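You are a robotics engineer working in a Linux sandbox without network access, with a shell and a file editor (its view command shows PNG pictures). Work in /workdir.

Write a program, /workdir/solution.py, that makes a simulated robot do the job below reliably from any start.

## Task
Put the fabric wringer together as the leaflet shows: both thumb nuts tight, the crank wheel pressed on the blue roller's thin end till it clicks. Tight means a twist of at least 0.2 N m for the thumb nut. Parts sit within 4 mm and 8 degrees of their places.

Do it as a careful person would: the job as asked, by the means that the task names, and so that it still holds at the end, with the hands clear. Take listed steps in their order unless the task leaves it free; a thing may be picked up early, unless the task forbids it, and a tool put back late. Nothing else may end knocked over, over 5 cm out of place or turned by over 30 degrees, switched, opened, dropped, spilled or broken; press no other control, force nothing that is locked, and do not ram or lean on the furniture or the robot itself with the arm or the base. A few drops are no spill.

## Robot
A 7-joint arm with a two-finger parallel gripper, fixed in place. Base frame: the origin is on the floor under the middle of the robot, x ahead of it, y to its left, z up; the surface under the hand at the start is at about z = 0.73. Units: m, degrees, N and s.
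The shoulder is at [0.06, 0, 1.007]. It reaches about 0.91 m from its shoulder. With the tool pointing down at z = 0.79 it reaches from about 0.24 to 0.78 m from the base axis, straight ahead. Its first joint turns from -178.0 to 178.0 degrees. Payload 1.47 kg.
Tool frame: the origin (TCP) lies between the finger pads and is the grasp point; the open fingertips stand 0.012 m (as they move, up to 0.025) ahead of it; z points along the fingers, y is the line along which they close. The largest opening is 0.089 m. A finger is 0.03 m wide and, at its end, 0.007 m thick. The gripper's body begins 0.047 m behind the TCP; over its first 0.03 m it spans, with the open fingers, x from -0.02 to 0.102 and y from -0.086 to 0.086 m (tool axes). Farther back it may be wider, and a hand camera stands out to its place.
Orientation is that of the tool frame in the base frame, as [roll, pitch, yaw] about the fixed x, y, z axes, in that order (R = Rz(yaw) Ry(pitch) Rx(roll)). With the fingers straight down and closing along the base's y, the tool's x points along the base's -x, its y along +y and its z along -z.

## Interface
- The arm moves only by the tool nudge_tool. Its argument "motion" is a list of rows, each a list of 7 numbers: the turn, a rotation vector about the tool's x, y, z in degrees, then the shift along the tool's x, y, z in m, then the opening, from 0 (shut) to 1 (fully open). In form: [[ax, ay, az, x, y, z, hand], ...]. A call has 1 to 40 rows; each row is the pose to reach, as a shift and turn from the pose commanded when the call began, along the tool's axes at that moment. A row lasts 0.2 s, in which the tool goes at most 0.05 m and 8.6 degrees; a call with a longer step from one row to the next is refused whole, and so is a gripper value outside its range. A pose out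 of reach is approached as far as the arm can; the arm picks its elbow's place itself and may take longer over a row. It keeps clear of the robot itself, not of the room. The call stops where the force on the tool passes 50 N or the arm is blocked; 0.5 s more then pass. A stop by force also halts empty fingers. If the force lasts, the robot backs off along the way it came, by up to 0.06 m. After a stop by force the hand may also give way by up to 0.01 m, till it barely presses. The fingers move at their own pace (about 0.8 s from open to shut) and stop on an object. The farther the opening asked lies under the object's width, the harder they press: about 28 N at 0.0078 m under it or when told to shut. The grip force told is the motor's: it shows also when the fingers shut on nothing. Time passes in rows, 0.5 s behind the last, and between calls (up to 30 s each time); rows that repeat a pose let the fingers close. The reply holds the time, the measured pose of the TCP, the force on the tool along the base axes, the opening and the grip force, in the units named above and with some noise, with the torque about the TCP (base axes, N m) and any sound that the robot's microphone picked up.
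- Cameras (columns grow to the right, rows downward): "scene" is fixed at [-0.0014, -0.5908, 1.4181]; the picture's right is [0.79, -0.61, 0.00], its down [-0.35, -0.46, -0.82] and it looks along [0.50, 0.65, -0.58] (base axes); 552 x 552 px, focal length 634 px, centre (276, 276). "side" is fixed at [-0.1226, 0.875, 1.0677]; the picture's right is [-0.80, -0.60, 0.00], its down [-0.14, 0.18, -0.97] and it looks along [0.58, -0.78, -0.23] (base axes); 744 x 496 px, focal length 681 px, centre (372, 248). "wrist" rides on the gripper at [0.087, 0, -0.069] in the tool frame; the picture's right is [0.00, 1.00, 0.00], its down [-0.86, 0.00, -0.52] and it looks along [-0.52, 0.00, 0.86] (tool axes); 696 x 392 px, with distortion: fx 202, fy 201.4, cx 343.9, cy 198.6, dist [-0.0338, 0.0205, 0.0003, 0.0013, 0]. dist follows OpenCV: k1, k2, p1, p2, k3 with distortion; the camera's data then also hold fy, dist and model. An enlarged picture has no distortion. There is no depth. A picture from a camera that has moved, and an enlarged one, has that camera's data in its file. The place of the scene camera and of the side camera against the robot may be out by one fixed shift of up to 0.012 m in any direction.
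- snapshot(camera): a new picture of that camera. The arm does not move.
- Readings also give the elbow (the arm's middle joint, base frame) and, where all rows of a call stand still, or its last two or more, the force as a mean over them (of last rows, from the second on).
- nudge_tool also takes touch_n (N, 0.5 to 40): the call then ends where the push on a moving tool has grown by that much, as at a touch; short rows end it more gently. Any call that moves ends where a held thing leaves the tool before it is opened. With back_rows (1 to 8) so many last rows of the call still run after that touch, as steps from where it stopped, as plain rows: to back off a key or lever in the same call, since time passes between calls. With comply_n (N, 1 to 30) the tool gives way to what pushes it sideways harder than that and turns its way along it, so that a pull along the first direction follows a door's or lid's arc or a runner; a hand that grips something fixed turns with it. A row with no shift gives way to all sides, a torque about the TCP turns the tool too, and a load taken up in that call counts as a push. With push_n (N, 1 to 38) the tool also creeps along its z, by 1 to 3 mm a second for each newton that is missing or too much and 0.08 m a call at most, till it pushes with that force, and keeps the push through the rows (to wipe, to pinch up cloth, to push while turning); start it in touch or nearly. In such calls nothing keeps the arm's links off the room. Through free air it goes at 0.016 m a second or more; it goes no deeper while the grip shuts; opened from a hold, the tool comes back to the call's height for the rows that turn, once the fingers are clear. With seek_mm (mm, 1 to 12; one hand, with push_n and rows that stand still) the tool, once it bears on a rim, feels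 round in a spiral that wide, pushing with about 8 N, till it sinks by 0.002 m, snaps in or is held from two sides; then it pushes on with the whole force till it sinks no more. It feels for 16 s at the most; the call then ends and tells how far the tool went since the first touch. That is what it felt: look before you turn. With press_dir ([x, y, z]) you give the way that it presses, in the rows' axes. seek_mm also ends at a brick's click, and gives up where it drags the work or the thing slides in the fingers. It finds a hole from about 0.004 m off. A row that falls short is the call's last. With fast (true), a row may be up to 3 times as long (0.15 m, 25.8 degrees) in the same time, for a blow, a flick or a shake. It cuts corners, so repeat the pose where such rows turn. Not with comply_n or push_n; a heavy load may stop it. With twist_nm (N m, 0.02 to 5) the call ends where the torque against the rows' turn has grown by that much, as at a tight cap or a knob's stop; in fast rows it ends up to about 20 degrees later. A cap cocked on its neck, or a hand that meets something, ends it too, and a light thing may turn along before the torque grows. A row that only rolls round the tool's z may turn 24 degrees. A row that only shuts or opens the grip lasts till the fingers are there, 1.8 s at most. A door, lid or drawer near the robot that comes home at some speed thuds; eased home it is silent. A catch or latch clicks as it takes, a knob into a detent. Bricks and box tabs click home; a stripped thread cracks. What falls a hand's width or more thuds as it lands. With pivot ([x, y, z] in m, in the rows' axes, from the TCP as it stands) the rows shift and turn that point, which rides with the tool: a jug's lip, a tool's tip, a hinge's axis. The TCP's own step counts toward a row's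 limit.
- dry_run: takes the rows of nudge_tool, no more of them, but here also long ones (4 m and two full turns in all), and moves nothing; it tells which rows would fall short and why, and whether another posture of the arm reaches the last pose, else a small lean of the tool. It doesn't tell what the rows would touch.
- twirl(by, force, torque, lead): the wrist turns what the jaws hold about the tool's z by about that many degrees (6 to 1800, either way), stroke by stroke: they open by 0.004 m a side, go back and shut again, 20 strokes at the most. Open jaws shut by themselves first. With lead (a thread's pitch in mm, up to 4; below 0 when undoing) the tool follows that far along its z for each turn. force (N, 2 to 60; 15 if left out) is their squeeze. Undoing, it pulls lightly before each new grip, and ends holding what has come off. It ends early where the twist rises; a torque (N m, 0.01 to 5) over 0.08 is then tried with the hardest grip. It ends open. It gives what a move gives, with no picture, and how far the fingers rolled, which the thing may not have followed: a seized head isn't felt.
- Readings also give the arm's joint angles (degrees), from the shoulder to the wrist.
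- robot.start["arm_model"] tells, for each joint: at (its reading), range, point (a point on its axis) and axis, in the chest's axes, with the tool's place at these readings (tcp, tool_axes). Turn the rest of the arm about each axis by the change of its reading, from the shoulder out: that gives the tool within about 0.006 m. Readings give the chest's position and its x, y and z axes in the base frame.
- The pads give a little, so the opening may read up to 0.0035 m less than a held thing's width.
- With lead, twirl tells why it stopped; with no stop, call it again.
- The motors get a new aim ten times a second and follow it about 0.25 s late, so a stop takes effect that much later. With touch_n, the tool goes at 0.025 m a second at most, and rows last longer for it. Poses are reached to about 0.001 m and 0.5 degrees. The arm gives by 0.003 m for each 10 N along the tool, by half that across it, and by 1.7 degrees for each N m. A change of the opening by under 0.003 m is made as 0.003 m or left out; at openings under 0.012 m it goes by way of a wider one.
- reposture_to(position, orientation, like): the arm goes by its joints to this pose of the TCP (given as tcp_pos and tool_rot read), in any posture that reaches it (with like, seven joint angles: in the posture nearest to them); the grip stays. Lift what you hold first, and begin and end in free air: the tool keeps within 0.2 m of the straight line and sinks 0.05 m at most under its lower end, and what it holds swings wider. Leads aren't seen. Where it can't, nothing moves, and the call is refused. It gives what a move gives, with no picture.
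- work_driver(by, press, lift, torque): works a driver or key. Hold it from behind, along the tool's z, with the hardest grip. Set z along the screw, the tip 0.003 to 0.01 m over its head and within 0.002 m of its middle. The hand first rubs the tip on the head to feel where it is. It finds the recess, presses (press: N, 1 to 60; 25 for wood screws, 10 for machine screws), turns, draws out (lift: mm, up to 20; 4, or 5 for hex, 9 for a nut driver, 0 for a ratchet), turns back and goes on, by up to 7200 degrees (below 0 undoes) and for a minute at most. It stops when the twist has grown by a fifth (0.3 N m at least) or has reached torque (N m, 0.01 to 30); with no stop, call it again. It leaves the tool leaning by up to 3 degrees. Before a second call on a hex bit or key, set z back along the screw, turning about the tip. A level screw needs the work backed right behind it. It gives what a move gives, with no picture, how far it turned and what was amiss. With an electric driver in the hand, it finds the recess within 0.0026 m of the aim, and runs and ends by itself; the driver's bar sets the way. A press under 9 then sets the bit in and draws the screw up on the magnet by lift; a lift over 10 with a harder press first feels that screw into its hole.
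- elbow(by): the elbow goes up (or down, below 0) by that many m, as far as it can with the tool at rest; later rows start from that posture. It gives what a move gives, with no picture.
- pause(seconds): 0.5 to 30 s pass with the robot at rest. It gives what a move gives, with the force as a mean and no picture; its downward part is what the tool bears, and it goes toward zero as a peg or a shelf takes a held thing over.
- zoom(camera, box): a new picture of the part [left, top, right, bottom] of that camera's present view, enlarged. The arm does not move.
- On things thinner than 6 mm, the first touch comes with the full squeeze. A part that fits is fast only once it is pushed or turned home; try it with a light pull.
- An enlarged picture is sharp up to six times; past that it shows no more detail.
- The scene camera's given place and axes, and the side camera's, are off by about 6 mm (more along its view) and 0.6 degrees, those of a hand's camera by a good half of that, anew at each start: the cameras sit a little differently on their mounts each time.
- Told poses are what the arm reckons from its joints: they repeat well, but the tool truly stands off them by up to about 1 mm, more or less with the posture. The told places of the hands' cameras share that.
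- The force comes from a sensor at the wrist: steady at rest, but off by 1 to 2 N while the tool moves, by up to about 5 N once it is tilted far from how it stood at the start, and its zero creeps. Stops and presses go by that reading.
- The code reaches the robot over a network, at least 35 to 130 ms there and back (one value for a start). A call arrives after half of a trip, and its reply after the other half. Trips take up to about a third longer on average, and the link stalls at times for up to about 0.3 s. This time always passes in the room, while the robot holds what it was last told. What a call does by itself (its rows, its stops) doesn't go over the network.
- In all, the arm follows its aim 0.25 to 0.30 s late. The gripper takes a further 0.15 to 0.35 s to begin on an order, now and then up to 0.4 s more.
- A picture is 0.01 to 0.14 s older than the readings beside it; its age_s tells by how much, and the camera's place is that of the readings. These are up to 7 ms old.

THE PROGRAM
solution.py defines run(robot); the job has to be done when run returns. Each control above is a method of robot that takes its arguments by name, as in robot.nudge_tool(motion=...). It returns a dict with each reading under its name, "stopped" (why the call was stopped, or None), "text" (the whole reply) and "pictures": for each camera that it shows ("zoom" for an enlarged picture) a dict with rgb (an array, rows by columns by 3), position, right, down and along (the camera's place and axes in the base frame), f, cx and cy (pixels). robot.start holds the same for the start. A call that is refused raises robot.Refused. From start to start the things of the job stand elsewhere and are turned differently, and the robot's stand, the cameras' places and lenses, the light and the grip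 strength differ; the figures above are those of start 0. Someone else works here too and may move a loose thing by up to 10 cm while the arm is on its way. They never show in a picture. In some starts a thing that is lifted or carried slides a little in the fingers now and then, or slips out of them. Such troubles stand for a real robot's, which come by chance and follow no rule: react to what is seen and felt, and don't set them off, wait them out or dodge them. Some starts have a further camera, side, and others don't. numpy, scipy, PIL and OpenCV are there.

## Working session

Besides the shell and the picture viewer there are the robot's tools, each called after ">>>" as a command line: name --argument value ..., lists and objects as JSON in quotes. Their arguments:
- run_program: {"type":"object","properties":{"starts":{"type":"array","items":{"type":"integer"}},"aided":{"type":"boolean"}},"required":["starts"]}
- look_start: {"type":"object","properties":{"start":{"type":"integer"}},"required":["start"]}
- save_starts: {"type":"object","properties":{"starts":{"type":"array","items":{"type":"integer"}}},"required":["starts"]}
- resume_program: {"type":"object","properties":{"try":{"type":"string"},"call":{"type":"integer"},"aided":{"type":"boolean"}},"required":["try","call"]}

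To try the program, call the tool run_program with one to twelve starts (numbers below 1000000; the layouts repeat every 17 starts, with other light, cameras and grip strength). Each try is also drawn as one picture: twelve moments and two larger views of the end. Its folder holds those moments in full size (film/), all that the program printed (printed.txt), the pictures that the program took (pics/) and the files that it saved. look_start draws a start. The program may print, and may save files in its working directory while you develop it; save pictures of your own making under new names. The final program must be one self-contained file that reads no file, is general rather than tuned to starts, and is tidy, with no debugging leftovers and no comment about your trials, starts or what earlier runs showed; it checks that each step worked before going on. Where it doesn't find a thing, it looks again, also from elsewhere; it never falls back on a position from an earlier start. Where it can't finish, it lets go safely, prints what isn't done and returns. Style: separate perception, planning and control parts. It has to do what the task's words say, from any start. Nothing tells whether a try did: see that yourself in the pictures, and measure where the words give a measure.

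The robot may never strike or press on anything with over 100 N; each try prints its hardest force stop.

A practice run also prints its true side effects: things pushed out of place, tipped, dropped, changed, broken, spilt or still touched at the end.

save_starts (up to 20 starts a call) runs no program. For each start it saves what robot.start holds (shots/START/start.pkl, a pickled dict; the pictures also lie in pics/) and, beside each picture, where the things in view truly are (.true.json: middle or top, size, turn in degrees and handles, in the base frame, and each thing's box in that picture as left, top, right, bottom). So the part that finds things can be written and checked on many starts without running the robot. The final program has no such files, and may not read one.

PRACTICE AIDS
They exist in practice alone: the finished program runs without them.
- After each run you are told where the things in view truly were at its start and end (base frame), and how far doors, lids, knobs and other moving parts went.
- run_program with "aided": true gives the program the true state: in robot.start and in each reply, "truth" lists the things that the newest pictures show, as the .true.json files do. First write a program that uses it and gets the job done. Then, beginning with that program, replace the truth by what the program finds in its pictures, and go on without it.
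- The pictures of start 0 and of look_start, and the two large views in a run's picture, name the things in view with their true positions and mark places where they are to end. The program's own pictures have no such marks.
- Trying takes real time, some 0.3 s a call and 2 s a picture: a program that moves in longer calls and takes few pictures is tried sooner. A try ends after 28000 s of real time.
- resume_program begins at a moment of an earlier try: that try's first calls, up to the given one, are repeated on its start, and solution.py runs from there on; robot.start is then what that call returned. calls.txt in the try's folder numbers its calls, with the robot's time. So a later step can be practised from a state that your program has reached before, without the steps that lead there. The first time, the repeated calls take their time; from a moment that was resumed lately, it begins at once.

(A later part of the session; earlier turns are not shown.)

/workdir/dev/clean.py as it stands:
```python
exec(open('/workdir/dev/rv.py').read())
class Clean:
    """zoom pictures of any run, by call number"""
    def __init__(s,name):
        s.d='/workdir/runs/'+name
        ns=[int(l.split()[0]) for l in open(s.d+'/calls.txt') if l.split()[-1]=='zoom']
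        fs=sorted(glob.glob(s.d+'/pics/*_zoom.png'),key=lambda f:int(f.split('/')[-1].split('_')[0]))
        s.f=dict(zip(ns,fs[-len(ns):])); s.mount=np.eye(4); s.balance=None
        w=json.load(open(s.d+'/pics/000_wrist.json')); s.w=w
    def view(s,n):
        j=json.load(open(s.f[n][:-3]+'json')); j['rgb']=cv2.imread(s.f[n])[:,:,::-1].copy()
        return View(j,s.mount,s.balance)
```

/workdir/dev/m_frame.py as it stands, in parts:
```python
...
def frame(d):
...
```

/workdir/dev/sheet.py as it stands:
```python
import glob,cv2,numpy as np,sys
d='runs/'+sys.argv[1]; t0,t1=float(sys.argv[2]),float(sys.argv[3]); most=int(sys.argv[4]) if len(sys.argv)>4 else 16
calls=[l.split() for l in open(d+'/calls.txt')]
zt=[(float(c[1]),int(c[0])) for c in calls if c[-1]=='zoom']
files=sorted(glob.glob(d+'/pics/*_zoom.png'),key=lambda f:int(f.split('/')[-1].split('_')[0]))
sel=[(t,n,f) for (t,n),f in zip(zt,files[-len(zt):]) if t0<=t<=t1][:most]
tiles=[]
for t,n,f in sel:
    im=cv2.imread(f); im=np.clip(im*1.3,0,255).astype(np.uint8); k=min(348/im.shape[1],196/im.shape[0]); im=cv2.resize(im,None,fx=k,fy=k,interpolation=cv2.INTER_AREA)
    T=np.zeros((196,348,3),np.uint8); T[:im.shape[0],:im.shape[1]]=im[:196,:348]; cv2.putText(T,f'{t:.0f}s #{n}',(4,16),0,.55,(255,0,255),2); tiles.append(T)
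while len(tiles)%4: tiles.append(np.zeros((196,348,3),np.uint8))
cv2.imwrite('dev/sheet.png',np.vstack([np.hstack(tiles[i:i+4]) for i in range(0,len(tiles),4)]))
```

>>> run_program --starts '[188,189,190,191,192,193,194,195,196,197]'

```text
start 188: the program ran to its end; ended at 1241 s after 607 calls; force stops 0; side effects: none; picture: runs/079_start188/film.png
truly, at the start (base frame, m): wringer frame middle [0.437, 0.465, 0.819], turned -45.0 degrees; drip pan middle [0.628, 0.189, 0.747], turned -45.0 degrees; blue drive roller middle [0.221, 0.667, 0.764], turned -135.0 degrees; white roller middle [0.265, 0.725, 0.764], turned -135.0 degrees; top bar middle [0.144, 0.603, 0.745], turned -45.0 degrees; brass bearing middle [0.351, 0.33, 0.748], turned -163.0 degrees; pressure block middle [0.261, 0.483, 0.752], turned -38.0 degrees; red spring middle [0.342, 0.419, 0.749], turned 141.0 degrees; guide rod middle [0.667, 0.271, 0.757], turned 45.0 degrees; brass bearing middle [0.264, 0.346, 0.748], turned 5.0 degrees; pressure block middle [0.45, 0.301, 0.752], turned -148.0 degrees; red spring middle [0.391, 0.375, 0.749], turned 88.0 degrees; guide rod middle [0.701, 0.305, 0.757], turned 45.0 degrees; thumb nut middle [0.343, 0.252, 0.746], turned -48.0 degrees; thumb nut middle [0.421, 0.247, 0.746], turned 165.0 degrees; crank wheel middle [0.585, 0.091, 0.767], turned -45.0 degrees
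truly, at the end (base frame, m): wringer frame middle [0.437, 0.465, 0.819], turned -45.0 degrees; drip pan middle [0.437, 0.465, 0.76], turned -45.0 degrees; blue drive roller middle [0.443, 0.459, 0.791], turned -135.0 degrees; white roller middle [0.438, 0.466, 0.827], turned -135.0 degrees; top bar middle [0.437, 0.466, 0.879], turned -45.0 degrees; brass bearing middle [0.363, 0.54, 0.775], turned 135.0 degrees; pressure block middle [0.511, 0.391, 0.847], turned -45.0 degrees; red spring middle [0.362, 0.539, 0.862], turned -146.0 degrees; guide rod middle [0.469, 0.498, 0.809], turned 45.0 degrees; brass bearing middle [0.511, 0.391, 0.775], turned -45.0 degrees; pressure block middle [0.362, 0.539, 0.847], turned 135.0 degrees; red spring middle [0.511, 0.39, 0.862], turned 29.0 degrees; guide rod middle [0.405, 0.433, 0.809], turned 45.0 degrees; thumb nut middle [0.35, 0.527, 0.892], turned -40.0 degrees; thumb nut middle [0.524, 0.403, 0.892], turned 157.0 degrees; crank wheel middle [0.542, 0.36, 0.791], turned 45.0 degrees
drip pan: the part left the fingers
drip pan: the part left the fingers
spring: the part left the fingers
The wringer is assembled.

start 189: the program ran to its end; ended at 1241 s after 571 calls; force stops 0; side effects: none; picture: runs/079_start189/film.png
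truly, at the start (base frame, m): wringer frame middle [0.609, 0.076, 0.819], turned -179.0 degrees; drip pan middle [0.588, -0.34, 0.747], turned -91.0 degrees; blue drive roller middle [0.645, 0.285, 0.764], turned 179.0 degrees; white roller middle [0.717, 0.294, 0.764], turned 179.0 degrees; top bar middle [0.545, 0.296, 0.745], turned -91.0 degrees; brass bearing middle [0.45, 0.059, 0.748], turned 42.0 degrees; pressure block middle [0.451, 0.14, 0.752], turned -154.0 degrees; red spring middle [0.577, -0.177, 0.749], turned 109.0 degrees; guide rod middle [0.673, -0.311, 0.757], turned -1.0 degrees; brass bearing middle [0.56, -0.037, 0.748], turned -5.0 degrees; pressure block middle [0.642, -0.102, 0.752], turned 96.0 degrees; red spring middle [0.405, -0.127, 0.74], turned 167.0 degrees; guide rod middle [0.721, -0.311, 0.757], turned -1.0 degrees; thumb nut middle [0.541, -0.09, 0.746], turned 111.0 degrees; thumb nut middle [0.429, 0.002, 0.746], turned -61.0 degrees; crank wheel middle [0.487, -0.379, 0.767], turned -91.0 degrees
truly, at the end (base frame, m): wringer frame middle [0.609, 0.076, 0.819], turned -180.0 degrees; drip pan middle [0.609, 0.076, 0.76], turned 1.0 degrees; blue drive roller middle [0.6, 0.075, 0.791], turned 91.0 degrees; white roller middle [0.609, 0.075, 0.827], turned 91.0 degrees; top bar middle [0.611, 0.076, 0.879], turned -180.0 degrees; brass bearing middle [0.714, 0.077, 0.775], turned 0.0 degrees; pressure block middle [0.504, 0.075, 0.847], turned -180.0 degrees; red spring middle [0.714, 0.078, 0.862], turned -135.0 degrees; guide rod middle [0.611, 0.03, 0.809], turned 90.0 degrees; brass bearing middle [0.504, 0.076, 0.775], turned -180.0 degrees; pressure block middle [0.714, 0.077, 0.847], turned -180.0 degrees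; red spring middle [0.504, 0.075, 0.862], turned -74.0 degrees; guide rod middle [0.609, 0.122, 0.809], turned -90.0 degrees; thumb nut middle [0.714, 0.094, 0.892], turned 91.0 degrees; thumb nut middle [0.505, 0.058, 0.892], turned -98.0 degrees; crank wheel middle [0.461, 0.074, 0.791], turned 91.0 degrees
pressure block: the fingers didn't close on the part
pressure block: it isn't where it was seen
The wringer is assembled.

start 190: the program ran to its end; ended at 1281 s after 610 calls; force stops 0; side effects: none; picture: runs/079_start190/film.png
truly, at the start (base frame, m): wringer frame middle [0.437, 0.465, 0.819], turned -45.0 degrees; drip pan middle [0.628, 0.189, 0.747], turned -45.0 degrees; blue drive roller middle [0.221, 0.667, 0.764], turned -135.0 degrees; white roller middle [0.265, 0.725, 0.764], turned -135.0 degrees; top bar middle [0.144, 0.603, 0.745], turned -45.0 degrees; brass bearing middle [0.322, 0.276, 0.748], turned 129.0 degrees; pressure block middle [0.39, 0.204, 0.752], turned 25.0 degrees; red spring middle [0.243, 0.424, 0.749], turned -4.0 degrees; guide rod middle [0.667, 0.271, 0.757], turned 45.0 degrees; brass bearing middle [0.277, 0.338, 0.748], turned 147.0 degrees; pressure block middle [0.32, 0.364, 0.752], turned -51.0 degrees; red spring middle [0.442, 0.315, 0.749], turned -128.0 degrees; guide rod middle [0.701, 0.305, 0.757], turned 45.0 degrees; thumb nut middle [0.535, 0.325, 0.746], turned -50.0 degrees; thumb nut middle [0.521, 0.162, 0.746], turned -45.0 degrees; crank wheel middle [0.585, 0.091, 0.767], turned -45.0 degrees
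truly, at the end (base frame, m): wringer frame middle [0.437, 0.465, 0.819], turned -45.0 degrees; drip pan middle [0.438, 0.465, 0.76], turned 135.0 degrees; blue drive roller middle [0.443, 0.459, 0.791], turned -135.0 degrees; white roller middle [0.438, 0.465, 0.827], turned -135.0 degrees; top bar middle [0.437, 0.467, 0.879], turned -45.0 degrees; brass bearing middle [0.511, 0.391, 0.775], turned 135.0 degrees; pressure block middle [0.363, 0.54, 0.847], turned -45.0 degrees; red spring middle [0.363, 0.541, 0.862], turned -30.0 degrees; guide rod middle [0.469, 0.497, 0.809], turned 45.0 degrees; brass bearing middle [0.362, 0.54, 0.775], turned 135.0 degrees; pressure block middle [0.511, 0.391, 0.847], turned -45.0 degrees; red spring middle [0.511, 0.39, 0.862], turned -88.0 degrees; guide rod middle [0.405, 0.433, 0.809], turned 45.0 degrees; thumb nut middle [0.35, 0.527, 0.892], turned 32.0 degrees; thumb nut middle [0.524, 0.403, 0.892], turned -44.0 degrees; crank wheel middle [0.542, 0.361, 0.791], turned -135.0 degrees
drip pan: the fingers didn't close on the part
drip pan: it isn't where it was seen
The wringer is assembled.

start 191: the program ran to its end; ended at 1085 s after 518 calls; force stops 0; side effects: none; picture: runs/079_start191/film.png
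truly, at the start (base frame, m): wringer frame middle [0.485, 0.43, 0.819], turned -46.0 degrees; drip pan middle [0.67, 0.151, 0.747], turned -46.0 degrees; blue drive roller middle [0.273, 0.636, 0.764], turned -136.0 degrees; white roller middle [0.318, 0.693, 0.764], turned -136.0 degrees; top bar middle [0.194, 0.574, 0.745], turned -46.0 degrees; brass bearing middle [0.409, 0.375, 0.748], turned -96.0 degrees; pressure block middle [0.413, 0.183, 0.752], turned 32.0 degrees; red spring middle [0.271, 0.358, 0.749], turned 29.0 degrees; guide rod middle [0.711, 0.232, 0.757], turned 44.0 degrees; brass bearing middle [0.262, 0.426, 0.748], turned 163.0 degrees; pressure block middle [0.421, 0.323, 0.752], turned -38.0 degrees; red spring middle [0.375, 0.256, 0.749], turned 40.0 degrees; guide rod middle [0.745, 0.265, 0.757], turned 44.0 degrees; thumb nut middle [0.449, 0.211, 0.746], turned 82.0 degrees; thumb nut middle [0.464, 0.28, 0.746], turned -124.0 degrees; crank wheel middle [0.626, 0.053, 0.767], turned -46.0 degrees
truly, at the end (base frame, m): wringer frame middle [0.485, 0.43, 0.819], turned -46.0 degrees; drip pan middle [0.485, 0.43, 0.76], turned 134.0 degrees; blue drive roller middle [0.491, 0.424, 0.791], turned -136.0 degrees; white roller middle [0.486, 0.43, 0.827], turned -136.0 degrees; top bar middle [0.484, 0.431, 0.879], turned -46.0 degrees; brass bearing middle [0.411, 0.506, 0.775], turned 134.0 degrees; pressure block middle [0.412, 0.506, 0.847], turned 134.0 degrees; red spring middle [0.412, 0.505, 0.862], turned 12.0 degrees; guide rod middle [0.517, 0.462, 0.809], turned 44.0 degrees; brass bearing middle [0.558, 0.355, 0.775], turned 134.0 degrees; pressure block middle [0.557, 0.354, 0.847], turned -46.0 degrees; red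 spring middle [0.557, 0.354, 0.862], turned 43.0 degrees; guide rod middle [0.451, 0.398, 0.809], turned 44.0 degrees; thumb nut middle [0.57, 0.367, 0.892], turned 72.0 degrees; thumb nut middle [0.399, 0.494, 0.892], turned -91.0 degrees; crank wheel middle [0.587, 0.323, 0.791], turned 44.0 degrees
The wringer is assembled.

start 192: the program ran to its end; ended at 1131 s after 554 calls; force stops 0; side effects: none; picture: runs/079_start192/film.png
truly, at the start (base frame, m): wringer frame middle [0.488, -0.03, 0.819], turned -90.0 degrees; drip pan middle [0.428, -0.36, 0.747], turned -90.0 degrees; blue drive roller middle [0.478, 0.265, 0.764], turned -180.0 degrees; white roller middle [0.55, 0.275, 0.764], turned -180.0 degrees; top bar middle [0.378, 0.275, 0.745], turned -90.0 degrees; brass bearing middle [0.278, 0.068, 0.748], turned 123.0 degrees; pressure block middle [0.273, -0.161, 0.752], turned -105.0 degrees; red spring middle [0.281, 0.0, 0.749], turned 75.0 degrees; guide rod middle [0.513, -0.33, 0.757], turned 0.0 degrees; brass bearing middle [0.336, 0.041, 0.748], turned 101.0 degrees; pressure block middle [0.383, 0.062, 0.752], turned 172.0 degrees; red spring middle [0.366, 0.105, 0.749], turned 17.0 degrees; guide rod middle [0.561, -0.33, 0.757], turned 0.0 degrees; thumb nut middle [0.267, -0.081, 0.746], turned -122.0 degrees; thumb nut middle [0.373, -0.132, 0.746], turned 55.0 degrees; crank wheel middle [0.328, -0.4, 0.767], turned -90.0 degrees
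truly, at the end (base frame, m): wringer frame middle [0.488, -0.03, 0.819], turned -90.0 degrees; drip pan middle [0.488, -0.031, 0.76], turned -90.0 degrees; blue drive roller middle [0.487, -0.038, 0.791], turned 180.0 degrees; white roller middle [0.489, -0.031, 0.827], turned 0.0 degrees; top bar middle [0.488, -0.031, 0.879], turned 90.0 degrees; brass bearing middle [0.488, 0.076, 0.775], turned 90.0 degrees; pressure block middle [0.487, -0.134, 0.847], turned -90.0 degrees; red spring middle [0.487, 0.075, 0.862], turned 74.0 degrees; guide rod middle [0.533, -0.03, 0.809], turned 180.0 degrees; brass bearing middle [0.487, -0.134, 0.775], turned 90.0 degrees; pressure block middle [0.488, 0.075, 0.847], turned -90.0 degrees; red spring middle [0.487, -0.134, 0.862], turned -8.0 degrees; guide rod middle [0.442, -0.03, 0.809], turned 0.0 degrees; thumb nut middle [0.471, 0.075, 0.892], turned -105.0 degrees; thumb nut middle [0.505, -0.135, 0.892], turned 37.0 degrees; crank wheel middle [0.487, -0.178, 0.791], turned 0.0 degrees
The wringer is assembled.

start 193: the program ran to its end; ended at 1109 s after 534 calls; force stops 0; side effects: none; picture: runs/079_start193/film.png
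truly, at the start (base frame, m): wringer frame middle [0.543, -0.153, 0.819], turned -89.0 degrees; drip pan middle [0.486, -0.484, 0.747], turned -89.0 degrees; blue drive roller middle [0.53, 0.142, 0.764], turned -179.0 degrees; white roller middle [0.602, 0.152, 0.764], turned -179.0 degrees; top bar middle [0.43, 0.151, 0.745], turned -89.0 degrees; brass bearing middle [0.427, -0.189, 0.748], turned 89.0 degrees; pressure block middle [0.439, -0.125, 0.752], turned 39.0 degrees; red spring middle [0.393, -0.067, 0.749], turned -129.0 degrees; guide rod middle [0.571, -0.453, 0.757], turned 1.0 degrees; brass bearing middle [0.332, -0.007, 0.748], turned -7.0 degrees; pressure block middle [0.427, -0.288, 0.752], turned 140.0 degrees; red spring middle [0.352, -0.283, 0.749], turned 28.0 degrees; guide rod middle [0.619, -0.453, 0.757], turned 1.0 degrees; thumb nut middle [0.323, -0.205, 0.746], turned 52.0 degrees; thumb nut middle [0.416, -0.239, 0.746], turned 6.0 degrees; crank wheel middle [0.387, -0.525, 0.767], turned -89.0 degrees
truly, at the end (base frame, m): wringer frame middle [0.543, -0.153, 0.819], turned -89.0 degrees; drip pan middle [0.544, -0.154, 0.76], turned -90.0 degrees; blue drive roller middle [0.543, -0.162, 0.791], turned -179.0 degrees; white roller middle [0.544, -0.153, 0.827], turned 1.0 degrees; top bar middle [0.543, -0.154, 0.879], turned 91.0 degrees; brass bearing middle [0.542, -0.048, 0.775], turned 91.0 degrees; pressure block middle [0.543, -0.258, 0.847], turned 91.0 degrees; red spring middle [0.541, -0.048, 0.862], turned -117.0 degrees; guide rod middle [0.588, -0.153, 0.809], turned -179.0 degrees; brass bearing middle [0.545, -0.258, 0.775], turned -89.0 degrees; pressure block middle [0.541, -0.048, 0.847], turned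 91.0 degrees; red spring middle [0.543, -0.258, 0.862], turned 77.0 degrees; guide rod middle [0.497, -0.154, 0.809], turned 1.0 degrees; thumb nut middle [0.525, -0.049, 0.892], turned 67.0 degrees; thumb nut middle [0.562, -0.258, 0.892], turned -10.0 degrees; crank wheel middle [0.544, -0.301, 0.791], turned -179.0 degrees
crank wheel: it isn't where it was seen
The wringer is assembled.

start 194: the program ran to its end; ended at 1412 s after 718 calls; force stops 0; side effects: none; picture: runs/079_start194/film.png
truly, at the start (base frame, m): wringer frame middle [0.403, -0.302, 0.819], turned -136.0 degrees; drip pan middle [0.124, -0.489, 0.747], turned -136.0 degrees; blue drive roller middle [0.608, -0.09, 0.764], turned 134.0 degrees; white roller middle [0.665, -0.134, 0.764], turned 134.0 degrees; top bar middle [0.545, -0.011, 0.745], turned -136.0 degrees; brass bearing middle [0.172, -0.23, 0.748], turned 180.0 degrees; pressure block middle [0.317, -0.249, 0.752], turned -104.0 degrees; red spring middle [0.351, -0.012, 0.737], turned -136.0 degrees; guide rod middle [0.205, -0.529, 0.757], turned -46.0 degrees; brass bearing middle [0.275, -0.295, 0.748], turned 144.0 degrees; pressure block middle [0.227, -0.181, 0.752], turned 41.0 degrees; red spring middle [0.385, -0.172, 0.749], turned 128.0 degrees; guide rod middle [0.239, -0.564, 0.757], turned -46.0 degrees; thumb nut middle [0.23, -0.356, 0.746], turned 83.0 degrees; thumb nut middle [0.261, -0.134, 0.746], turned -102.0 degrees; crank wheel middle [0.026, -0.445, 0.767], turned -136.0 degrees
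truly, at the end (base frame, m): wringer frame middle [0.404, -0.302, 0.819], turned -136.0 degrees; drip pan middle [0.404, -0.301, 0.76], turned 44.0 degrees; blue drive roller middle [0.398, -0.308, 0.791], turned 135.0 degrees; white roller middle [0.405, -0.302, 0.827], turned 134.0 degrees; top bar middle [0.405, -0.302, 0.879], turned -136.0 degrees; brass bearing middle [0.329, -0.375, 0.775], turned -136.0 degrees; pressure block middle [0.479, -0.229, 0.847], turned 44.0 degrees; red spring middle [0.478, -0.229, 0.862], turned -96.0 degrees; guide rod middle [0.436, -0.335, 0.809], turned 134.0 degrees; brass bearing middle [0.479, -0.228, 0.775], turned 44.0 degrees; pressure block middle [0.329, -0.375, 0.847], turned 44.0 degrees; red spring middle [0.328, -0.376, 0.862], turned 69.0 degrees; guide rod middle [0.372, -0.268, 0.809], turned -46.0 degrees; thumb nut middle [0.467, -0.216, 0.892], turned -106.0 degrees; thumb nut middle [0.341, -0.388, 0.892], turned -134.0 degrees; crank wheel middle [0.298, -0.406, 0.791], turned -45.0 degrees
bearing: it has slid in the fingers
bearing: the part left the fingers
thumb nut: the part left the fingers
crank wheel: it doesn't go into its place
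The wringer is assembled.

start 195: the program ran to its end; ended at 1176 s after 542 calls; force stops 0; side effects: none; picture: runs/079_start195/film.png
truly, at the start (base frame, m): wringer frame middle [0.421, 0.482, 0.819], turned -41.0 degrees; drip pan middle [0.628, 0.189, 0.747], turned -45.0 degrees; blue drive roller middle [0.221, 0.667, 0.764], turned -135.0 degrees; white roller middle [0.265, 0.725, 0.764], turned -135.0 degrees; top bar middle [0.144, 0.603, 0.745], turned -45.0 degrees; brass bearing middle [0.327, 0.286, 0.748], turned -39.0 degrees; pressure block middle [0.224, 0.387, 0.752], turned -175.0 degrees; red spring middle [0.445, 0.274, 0.749], turned -83.0 degrees; guide rod middle [0.667, 0.271, 0.757], turned 45.0 degrees; brass bearing middle [0.279, 0.425, 0.748], turned -78.0 degrees; pressure block middle [0.288, 0.325, 0.752], turned 17.0 degrees; red spring middle [0.327, 0.407, 0.749], turned -102.0 degrees; guide rod middle [0.701, 0.305, 0.757], turned 45.0 degrees; thumb nut middle [0.371, 0.257, 0.746], turned -5.0 degrees; thumb nut middle [0.492, 0.303, 0.746], turned -126.0 degrees; crank wheel middle [0.585, 0.091, 0.767], turned -45.0 degrees
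truly, at the end (base frame, m): wringer frame middle [0.421, 0.482, 0.819], turned -41.0 degrees; drip pan middle [0.42, 0.482, 0.76], turned 139.0 degrees; blue drive roller middle [0.428, 0.476, 0.791], turned -130.0 degrees; white roller middle [0.422, 0.483, 0.827], turned -131.0 degrees; top bar middle [0.422, 0.483, 0.879], turned -40.0 degrees; brass bearing middle [0.342, 0.55, 0.775], turned -40.0 degrees; pressure block middle [0.501, 0.414, 0.847], turned 140.0 degrees; red spring middle [0.501, 0.413, 0.862], turned -58.0 degrees; guide rod middle [0.45, 0.517, 0.809], turned 49.0 degrees; brass bearing middle [0.501, 0.414, 0.775], turned -41.0 degrees; pressure block middle [0.342, 0.55, 0.847], turned -40.0 degrees; red spring middle [0.341, 0.55, 0.862], turned -55.0 degrees; guide rod middle [0.392, 0.448, 0.809], turned 50.0 degrees; thumb nut middle [0.513, 0.427, 0.892], turned -18.0 degrees; thumb nut middle [0.33, 0.537, 0.892], turned -146.0 degrees; crank wheel middle [0.535, 0.386, 0.791], turned 50.0 degrees
The wringer is assembled.

start 196: the program ran to its end; ended at 1261 s after 587 calls; force stops 0; side effects: none; picture: runs/079_start196/film.png
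truly, at the start (base frame, m): wringer frame middle [0.421, 0.355, 0.819], turned -44.0 degrees; drip pan middle [0.615, 0.082, 0.747], turned -44.0 degrees; blue drive roller middle [0.202, 0.553, 0.764], turned -134.0 degrees; white roller middle [0.245, 0.612, 0.764], turned -134.0 degrees; top bar middle [0.125, 0.489, 0.745], turned -44.0 degrees; brass bearing middle [0.425, 0.19, 0.748], turned 28.0 degrees; pressure block middle [0.486, 0.204, 0.752], turned -31.0 degrees; red spring middle [0.309, 0.314, 0.749], turned 108.0 degrees; guide rod middle [0.653, 0.163, 0.757], turned 46.0 degrees; brass bearing middle [0.265, 0.232, 0.748], turned -44.0 degrees; pressure block middle [0.292, 0.168, 0.752], turned 25.0 degrees; red spring middle [0.324, 0.141, 0.749], turned -152.0 degrees; guide rod middle [0.687, 0.198, 0.757], turned 46.0 degrees; thumb nut middle [0.464, 0.096, 0.746], turned -44.0 degrees; thumb nut middle [0.509, 0.053, 0.746], turned -44.0 degrees; crank wheel middle [0.574, -0.018, 0.767], turned -44.0 degrees
truly, at the end (base frame, m): wringer frame middle [0.421, 0.355, 0.819], turned -44.0 degrees; drip pan middle [0.421, 0.355, 0.76], turned -44.0 degrees; blue drive roller middle [0.426, 0.348, 0.791], turned -134.0 degrees; white roller middle [0.421, 0.356, 0.827], turned 46.0 degrees; top bar middle [0.421, 0.355, 0.879], turned 136.0 degrees; brass bearing middle [0.496, 0.282, 0.775], turned -44.0 degrees; pressure block middle [0.345, 0.428, 0.847], turned 136.0 degrees; red spring middle [0.495, 0.281, 0.862], turned 30.0 degrees; guide rod middle [0.449, 0.39, 0.814], turned -131.0 degrees; brass bearing middle [0.345, 0.428, 0.775], turned -45.0 degrees; pressure block middle [0.496, 0.282, 0.847], turned -44.0 degrees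; red spring middle [0.344, 0.428, 0.862], turned -148.0 degrees; guide rod middle [0.389, 0.322, 0.809], turned 46.0 degrees; thumb nut middle [0.333, 0.416, 0.892], turned -41.0 degrees; thumb nut middle [0.508, 0.294, 0.892], turned -12.0 degrees; crank wheel middle [0.526, 0.251, 0.791], turned 46.0 degrees
drip pan: the part left the fingers
spring: it has slid in the fingers
thumb nut: the part left the fingers
thumb nut: the fingers met something on the way down
thumb nut: the fingers met something on the way down
crank wheel: it isn't where it was seen
The wringer is assembled.

start 197: the program ran to its end; ended at 1156 s after 550 calls; force stops 0; side effects: none; picture: runs/079_start197/film.png
truly, at the start (base frame, m): wringer frame middle [0.477, 0.431, 0.819], turned -45.0 degrees; drip pan middle [0.666, 0.155, 0.747], turned -45.0 degrees; blue drive roller middle [0.262, 0.634, 0.764], turned -135.0 degrees; white roller middle [0.306, 0.692, 0.764], turned -135.0 degrees; top bar middle [0.184, 0.571, 0.745], turned -45.0 degrees; brass bearing middle [0.345, 0.434, 0.748], turned -169.0 degrees; pressure block middle [0.307, 0.472, 0.752], turned 139.0 degrees; red spring middle [0.415, 0.336, 0.749], turned 64.0 degrees; guide rod middle [0.706, 0.236, 0.757], turned 45.0 degrees; brass bearing middle [0.435, 0.162, 0.748], turned -165.0 degrees; pressure block middle [0.349, 0.267, 0.752], turned -176.0 degrees; red spring middle [0.305, 0.326, 0.749], turned -7.0 degrees; guide rod middle [0.74, 0.269, 0.757], turned 45.0 degrees; thumb nut middle [0.377, 0.374, 0.746], turned 179.0 degrees; thumb nut middle [0.559, 0.128, 0.746], turned -45.0 degrees; crank wheel middle [0.623, 0.056, 0.767], turned -45.0 degrees
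truly, at the end (base frame, m): wringer frame middle [0.477, 0.432, 0.819], turned -45.0 degrees; drip pan middle [0.477, 0.432, 0.76], turned 135.0 degrees; blue drive roller middle [0.483, 0.426, 0.791], turned -135.0 degrees; white roller middle [0.477, 0.432, 0.827], turned -135.0 degrees; top bar middle [0.477, 0.432, 0.879], turned -45.0 degrees; brass bearing middle [0.402, 0.506, 0.775], turned -45.0 degrees; pressure block middle [0.403, 0.506, 0.847], turned 135.0 degrees; red spring middle [0.55, 0.356, 0.862], turned 25.0 degrees; guide rod middle [0.509, 0.463, 0.809], turned 45.0 degrees; brass bearing middle [0.55, 0.357, 0.775], turned -45.0 degrees; pressure block middle [0.55, 0.357, 0.847], turned 135.0 degrees; red spring middle [0.402, 0.506, 0.862], turned -6.0 degrees; guide rod middle [0.444, 0.4, 0.809], turned 44.0 degrees; thumb nut middle [0.39, 0.494, 0.892], turned 92.0 degrees; thumb nut middle [0.563, 0.369, 0.892], turned -42.0 degrees; crank wheel middle [0.581, 0.326, 0.791], turned 45.0 degrees
The wringer is assembled.
```

```bash
cd /workdir; md5sum solution.py; cat > dev/chk079.py <<'E'
import numpy as np
# frame(x,y,yaw), then name:(x,y,z)
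R={
188:((.437,.465,-45),dict(pan=[(.437,.465,.76)],blue=[(.443,.459,.791)],white=[(.438,.466,.827)],bar=[(.437,.466,.879)],bear=[(.363,.54,.775),(.511,.391,.775)],block=[(.511,.391,.847),(.362,.539,.847)],spring=[(.362,.539,.862),(.511,.39,.862)],rod=[(.469,.498,.809),(.405,.433,.809)],nut=[(.35,.527,.892),(.524,.403,.892)],wheel=[(.542,.36,.791)])),
189:((.609,.076,-179.6),dict(pan=[(.609,.076,.76)],blue=[(.6,.075,.791)],white=[(.609,.075,.827)],bar=[(.611,.076,.879)],bear=[(.714,.077,.775),(.504,.076,.775)],block=[(.504,.075,.847),(.714,.077,.847)],spring=[(.714,.078,.862),(.504,.075,.862)],rod=[(.611,.03,.809),(.609,.122,.809)],nut=[(.714,.094,.892),(.505,.058,.892)],wheel=[(.461,.074,.791)])),
190:((.437,.465,-45),dict(pan=[(.438,.465,.76)],blue=[(.443,.459,.791)],white=[(.438,.465,.827)],bar=[(.437,.467,.879)],bear=[(.511,.391,.775),(.362,.54,.775)],block=[(.363,.54,.847),(.511,.391,.847)],spring=[(.363,.541,.862),(.511,.39,.862)],rod=[(.469,.497,.809),(.405,.433,.809)],nut=[(.35,.527,.892),(.524,.403,.892)],wheel=[(.542,.361,.791)])),
191:((.485,.43,-46),dict(pan=[(.485,.43,.76)],blue=[(.491,.424,.791)],white=[(.486,.43,.827)],bar=[(.484,.431,.879)],bear=[(.411,.506,.775),(.558,.355,.775)],block=[(.412,.506,.847),(.557,.354,.847)],spring=[(.412,.505,.862),(.557,.354,.862)],rod=[(.517,.462,.809),(.451,.398,.809)],nut=[(.57,.367,.892),(.399,.494,.892)],wheel=[(.587,.323,.791)])),
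192:((.488,-.03,-90),dict(pan=[(.488,-.031,.76)],blue=[(.487,-.038,.791)],white=[(.489,-.031,.827)],bar=[(.488,-.031,.879)],bear=[(.488,.076,.775),(.487,-.134,.775)],block=[(.487,-.134,.847),(.488,.075,.847)],spring=[(.487,.075,.862),(.487,-.134,.862)],rod=[(.533,-.03,.809),(.442,-.03,.809)],nut=[(.471,.075,.892),(.505,-.135,.892)],wheel=[(.487,-.178,.791)])),
193:((.543,-.153,-89.3),dict(pan=[(.544,-.154,.76)],blue=[(.543,-.162,.791)],white=[(.544,-.153,.827)],bar=[(.543,-.154,.879)],bear=[(.542,-.048,.775),(.545,-.258,.775)],block=[(.543,-.258,.847),(.541,-.048,.847)],spring=[(.541,-.048,.862),(.543,-.258,.862)],rod=[(.588,-.153,.809),(.497,-.154,.809)],nut=[(.525,-.049,.892),(.562,-.258,.892)],wheel=[(.544,-.301,.791)])),
194:((.404,-.302,-135.6),dict(pan=[(.404,-.301,.76)],blue=[(.398,-.308,.791)],white=[(.405,-.302,.827)],bar=[(.405,-.302,.879)],bear=[(.329,-.375,.775),(.479,-.228,.775)],block=[(.479,-.229,.847),(.329,-.375,.847)],spring=[(.478,-.229,.862),(.328,-.376,.862)],rod=[(.436,-.335,.809),(.372,-.268,.809)],nut=[(.467,-.216,.892),(.341,-.388,.892)],wheel=[(.298,-.406,.791)])),
195:((.421,.482,-40.5),dict(pan=[(.42,.482,.76)],blue=[(.428,.476,.791)],white=[(.422,.483,.827)],bar=[(.422,.483,.879)],bear=[(.342,.55,.775),(.501,.414,.775)],block=[(.501,.414,.847),(.342,.55,.847)],spring=[(.501,.413,.862),(.341,.55,.862)],rod=[(.45,.517,.809),(.392,.448,.809)],nut=[(.513,.427,.892),(.33,.537,.892)],wheel=[(.535,.386,.791)])),
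196:((.421,.355,-44),dict(pan=[(.421,.355,.76)],blue=[(.426,.348,.791)],white=[(.421,.356,.827)],bar=[(.421,.355,.879)],bear=[(.496,.282,.775),(.345,.428,.775)],block=[(.345,.428,.847),(.496,.282,.847)],spring=[(.495,.281,.862),(.344,.428,.862)],rod=[(.449,.39,.814),(.389,.322,.809)],nut=[(.333,.416,.892),(.508,.294,.892)],wheel=[(.526,.251,.791)])),
197:((.477,.432,-45.3),dict(pan=[(.477,.432,.76)],blue=[(.483,.426,.791)],white=[(.477,.432,.827)],bar=[(.477,.432,.879)],bear=[(.402,.506,.775),(.55,.357,.775)],block=[(.403,.506,.847),(.55,.357,.847)],spring=[(.55,.356,.862),(.402,.506,.862)],rod=[(.509,.463,.809),(.444,.4,.809)],nut=[(.39,.494,.892),(.563,.369,.892)],wheel=[(.581,.326,.791)]))}
E=(1,-1)
S=dict(pan=[(0,0,760)],blue=[(9,0,791)],white=[(0,0,827)],bar=[(0,0,879)],bear=[(e*105,0,775) for e in E],block=[(e*105,0,847) for e in E],spring=[(e*105,0,862) for e in E],rod=[(0,e*45.5,809) for e in E],nut=[(e*105,e*17.5,892) for e in E],wheel=[(148,0,791)])
for n,((x,y,a),P) in R.items():
    c,s=np.cos(np.radians(a)),np.sin(np.radians(a)); out=[]
    for k,ps in P.items():
        for p in ps:
            d=np.array([c*(p[0]-x)+s*(p[1]-y),-s*(p[0]-x)+c*(p[1]-y),p[2]])*1e3
            out.append((min(np.linalg.norm(d-q) for q in S[k]),k))
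    print(n,[(k,round(float(e),1)) for e,k in sorted(out)[::-1][:2]])
E
python3 dev/chk079.py; grep -n "twirl" runs/079_start196/calls.txt; python3 dev/sheet.py 079_start196 1070 1261 20
```

```text
954dc5475e0fef8c6b8b7a798cdce32a  solution.py
188 [('white', 1.4), ('bar', 1.0)]
189 [('bar', 2.0), ('rod', 1.8)]
190 [('bar', 2.0), ('spring', 1.8)]
191 [('bar', 1.4), ('rod', 1.3)]
192 [('white', 1.4), ('blue', 1.4)]
193 [('pan', 1.4), ('spring', 1.3)]
194 [('rod', 1.5), ('spring', 1.1)]
195 [('wheel', 1.5), ('white', 1.4)]
196 [('rod', 6.6), ('wheel', 1.9)]
197 [('spring', 1.6), ('spring', 1.3)]
438:438 724.2 s twirl
440:440 788.5 s twirl
442:442 825.0 s twirl
478:478 933.1 s twirl
480:480 996.6 s twirl
482:482 1033.6 s twirl
```

View /workdir/dev/sheet.png

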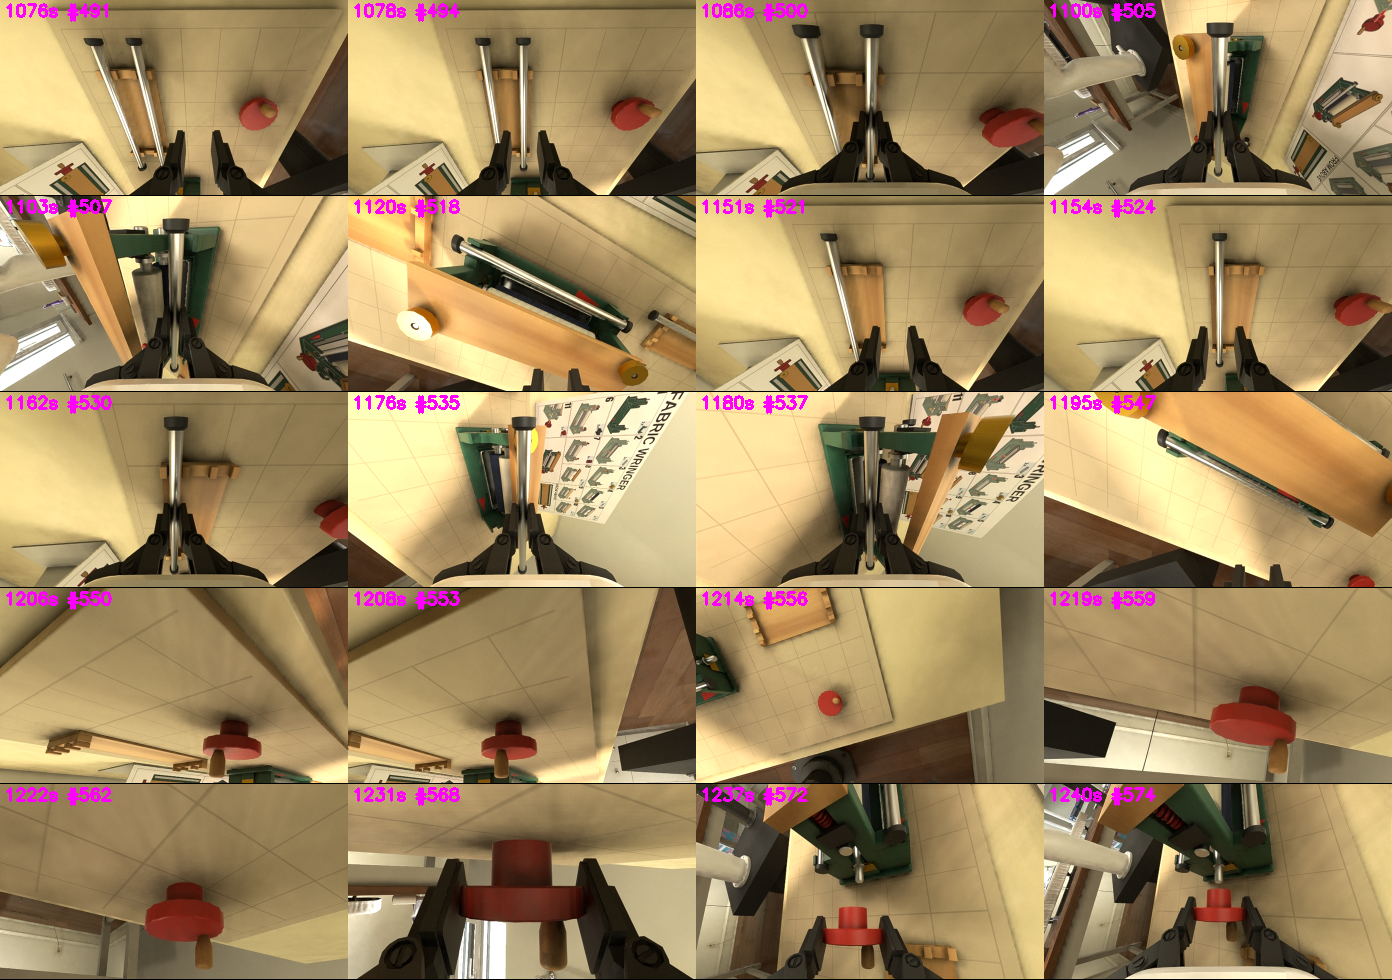

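```bash
cd /workdir; cat dev/rv.py; cat dev/lib.py | head -30; sed -n 1,88p src/20_parts.py; awk '$1>=500 && $1<=521' runs/079_start196/calls.txt | tr '\n' ';'; python3 - <<'E'
exec(open('/workdir/dev/clean.py').read())
c=Clean('079_start196')
ims=[cv2.imread(c.f[n]) for n in (507,518)]
print([i.shape for i in ims])
ims=[cv2.resize(i,(1044,int(1044*i.shape[0]/i.shape[1])),interpolation=cv2.INTER_CUBIC) for i in ims]
cv2.imwrite('dev/m.png',np.vstack(ims))
E
```

```text
exec(open('/workdir/dev/lib.py').read())
NAMED={k.name:k for k in [FRAME]+LONG_KINDS+SMALL_KINDS}
class Run:
    def __init__(s,name):
        s.d=glob.glob(f'/workdir/runs/{name}')[0]; s.V=pickle.load(open(s.d+'/views.pkl','rb')); s.files=sorted(glob.glob(s.d+'/pics/*_zoom.png'),key=lambda f:int(f.split('/')[-1].split("_")[0]))[-len(s.V):]
    def view(s,i):
        z=s.V[i]; return View({**z['pic'],'rgb':cv2.imread(s.files[i])[:,:,::-1].copy()},z['mount'],z['balance'])
    def hand(s,i): return hand_solid(round(s.V[i]['width'],4)),s.V[i]['tool']
    def fitted(s,i): return [(NAMED[n].room,s.V[i]['frame']@p) for n,p in s.V[i]['fitted']]
    def load(s,i): z=s.V[i]['load']; return z and Item(NAMED[z[0]],z[1])
def crop(im,v,P,half,size=348):
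    c=v.project(P); h=half*v.scale(P); k=size/(2*h)
    return cv2.warpAffine(im,np.array([[k,0,size/2-k*(c[0]-.5)],[0,k,size/2-k*(c[1]-.5)]]),(size,size),flags=cv2.INTER_CUBIC),lambda p:(p-c)*k+size/2
def closeup(v,P,half,sightings,size=348,gain=1.6):
    im,f=crop(np.clip(v.rgb[:,:,::-1]*float(gain),0,255).astype(np.uint8),v,P,half,size)
    for s,col in zip(sightings,[(255,0,255),(0,255,255),(255,255,0)]):
        for p in f(s.trace()[1]): cv2.circle(im,(int(p[0]),int(p[1])),1,col,-1)
    return im
import sys,glob,time,pickle,json; sys.path.insert(0,'/workdir/dev')
for _f in sorted(glob.glob('/workdir/src/*.py')): exec(compile(open(_f).read(),_f,'exec'))
from data import *
np.set_printoptions(precision=2,suppress=True,linewidth=170)
KIND={'wringer frame':FRAME,'drip pan':PAN,'blue drive roller':BLUE_ROLLER,'white roller':WHITE_ROLLER,'top bar':BAR,'brass bearing':BEARING,'pressure block':BLOCK,'red spring':SPRING,'guide rod':ROD,'thumb nut':NUT,'crank wheel':WHEEL}
def truepose(t):
    k=KIND[t['name']]
    if k in(BLUE_ROLLER,WHITE_ROLLER,ROD): R=turn(Z,t['yaw']+90)@turn(Y,90)
    else: R=turn(Z,t['yaw'])
    mid=k.solid.middle.copy()
    if k is FRAME: mid[2]=0.08
    return pose(np.array(t['centre'])-R@mid,R)
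def overlay(view,sightings,gain=1.2):
    im=np.clip(view.rgb[:,:,::-1]*float(gain),0,255).astype(np.uint8).copy()
    for s in sightings:
        for p in s.trace()[1]:
            x,y=int(p[0]),int(p[1])
            if 1<=x<im.shape[1] and 0<=y<im.shape[0]: im[y,x]=(255,0,255); im[y,x-1]=(255,255,255)
    return im
def sheet(ims,cols,out='/workdir/dev/m.png',scale=1):
    if scale!=1: ims=[cv2.resize(i,None,fx=scale,fy=scale,interpolation=cv2.INTER_AREA) for i in ims]
    H=max(i.shape[0] for i in ims); W=max(i.shape[1] for i in ims); M=np.zeros(((len(ims)+cols-1)//cols*H,cols*W,3),np.uint8)
    for k,i in enumerate(ims): M[k//cols*H:k//cols*H+i.shape[0],k%cols*W:k%cols*W+i.shape[1]]=i if i.ndim==3 else i[...,None]
    cv2.imwrite(out,M)
def label(im,t): cv2.putText(im,str(t),(3,14),0,.5,(255,255,0),1); return im


# ======================================================================================
# The parts and the hand, drawn in millimetres
# ======================================================================================

ENDS = (1, -1)
UPRIGHT, LYING, HALF_TURN, END_FOR_END = np.eye(4), spin(Y, 90), spin(Z, 180), spin(X, 180)
FULL_OPENING = 0.0888
MAT = 9 * MM  # how thick the mat is on which the parts are laid out
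BASE_PLATE = (-121, 121, -58, 58, 0, 13)
ARROWS = [pair for e in ENDS for pair in itertools.combinations(
    [(39.7, e * 36.5, 14.3), (39.7, e * 55.4, 14.3), (90, e * 46, 14.3)], 2)]
ARROW_PATCHES = Solid(plain_boxes=[(x, x + 17, e * 46 - half, e * 46 + half, 13, 14.3)
                                   for e in ENDS for x, half in ((39, 10), (56, 7), (73, 4))])
LEDGES = np.array([13.3, 17.3, 64.5, 134]) * MM  # the base, the pan's floor, the cheeks' steps
KNUCKLE = np.array([(14.5, 20), (20, 34), (25.5, 49.5), (16.5, 55), (8.5, 58.5)])  # from its pivot


def frame_solid(*boxes):
    """Origin under the base's middle, x along the rollers toward the red arrows."""
    boxes = list(boxes)
    for e, s in itertools.product(ENDS, ENDS):
        cheek = (e * 98.2, e * 111.5)
        boxes += [(*cheek, s * 8.3, s * 26.6, 14, 134), (*cheek, s * 26.6, s * 56.8, 14, 64.5),
                  (*cheek, s * 26.6, s * 38.4, 64.5, 75.6),
                  (*cheek, s * 52.4, s * 56.8, 64.5, 75.5),
                  (e * 30.3, e * 81.2, s * 29.3, s * 32.1, 14, 18.6)]
    for e in ENDS:
        boxes += [(e * 94.1, e * 115.6, -15.8, 15.8, 14, 27.3),
                  (e * 81.2, e * 84, -32.1, 32.1, 14, 18.6)]
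    studs = [(e * 105, e * 17.5, 3, 134, 158.8) for e in ENDS]
    return Solid(boxes, studs, ARROWS, plain_boxes=[BASE_PLATE])


def slider_solid(*peg):
    """A bearing or a pressure block: a core that runs in a cheek's slot, between two flanges."""
    flanges = [(e * 7.85, e * 10.35, -14.8, 14.8, 0, 18) for e in ENDS]
    return Solid([*flanges, (-7.85, 7.85, -7.1, 7.1, 0, 18)], peg)


def roller_solid(*thin_end):
    collars = [(0, 0, 11, e * 86.1, e * 90.6) for e in ENDS]
    return Solid(cylinders=[(0, 0, 18, -74.7, 74.7), (0, 0, 7, -118.5, 118.5), *collars, *thin_end])


def finger_swing(opening):
    """The angle (radians) at which the links stand out that carry the fingers."""
    return math.asin((0.035465 - (FULL_OPENING - opening) / 2) / 0.055)


def fingertip(opening):
    """How far the fingertips stand ahead of the TCP."""
    return 0.055 * math.cos(finger_swing(opening)) - 0.030


def skew(width, opening):
    """By how many degrees a bar of some width is askew when it holds the fingers that far open."""
    angles = np.radians(np.arange(25))
    return np.interp(opening, width / np.cos(angles) + 30 * MM * np.tan(angles), np.degrees(angles))


@functools.lru_cache
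def hand_solid(opening):
    """The room that the gripper and its camera take up, in the tool frame."""
    half, tip = opening / 2 / MM, fingertip(opening) / MM
    knuckle = KNUCKLE @ turn(Z, math.degrees(finger_swing(opening)))[:2, :2] + (35, -89.5)
    boxes = [(-25, 25, -51, 51, -70, -47), (-37.5, 37.5, -52, 52, -154, -70),
             (-55, -31, -17, 17, -121, -84), (72, 98, -22, 22, -103, -69),
             (98, 107, -22, 22, -97, -80), (35, 84, -22, 22, -128, -98)]
    for e in ENDS:
        boxes += [(-15, 15, e * half, e * (half + 7), tip - 39, tip),
                  (-11, 11, e * (half + 7), e * (half + 12), tip - 39, tip - 8),
                  (-18, 18, e * (half + 5), e * (half + 18), tip - 54, tip - 39),
                  (-18, 18, e * 30, e * (half + 33), -99, tip - 54)]
        boxes += [(-6, 6, e * 30, e * max(a[0], b[0]), a[1], b[1])
                  for a, b in zip(knuckle, knuckle[1:])]
    return Solid(plain_boxes=boxes)


@functools.lru_cache
def hand_skin(opening):
    """Points on the hand, and round the room that the wrist may take up behind it."""
    fine, coarse = (hand_solid(opening).skin(step * MM) for step in (2.5, 6))
    wrist = Solid(plain_cylinders=[(0, 0, 55, -150, -205), (0, 0, 100, -205, -295)]).skin(14 * MM)
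    return np.vstack([fine[fine[:, 2] > fingertip(opening) - 0.02], coarse, wrist])


500 1086.4 s zoom;501 1087.9 s nudge_tool;502 1090.8 s dry_run;503 1097.7 s nudge_tool;504 1099.4 s nudge_tool;505 1099.6 s zoom;506 1102.9 s nudge_tool;507 1103.1 s zoom;508 1104.8 s nudge_tool;509 1105.7 s nudge_tool;510 1107.6 s nudge_tool;511 1109.2 s nudge_tool;512 1110.7 s nudge_tool;513 1112.8 s nudge_tool;514 1113.9 s nudge_tool;515 1115.9 s nudge_tool;516 1116.2 s dry_run;517 1119.9 s nudge_tool;518 1120.1 s zoom;519 1144.0 s dry_run;520 1151.2 s nudge_tool;521 1151.3 s zoom;[(390, 696, 3), (390, 696, 3)]
```

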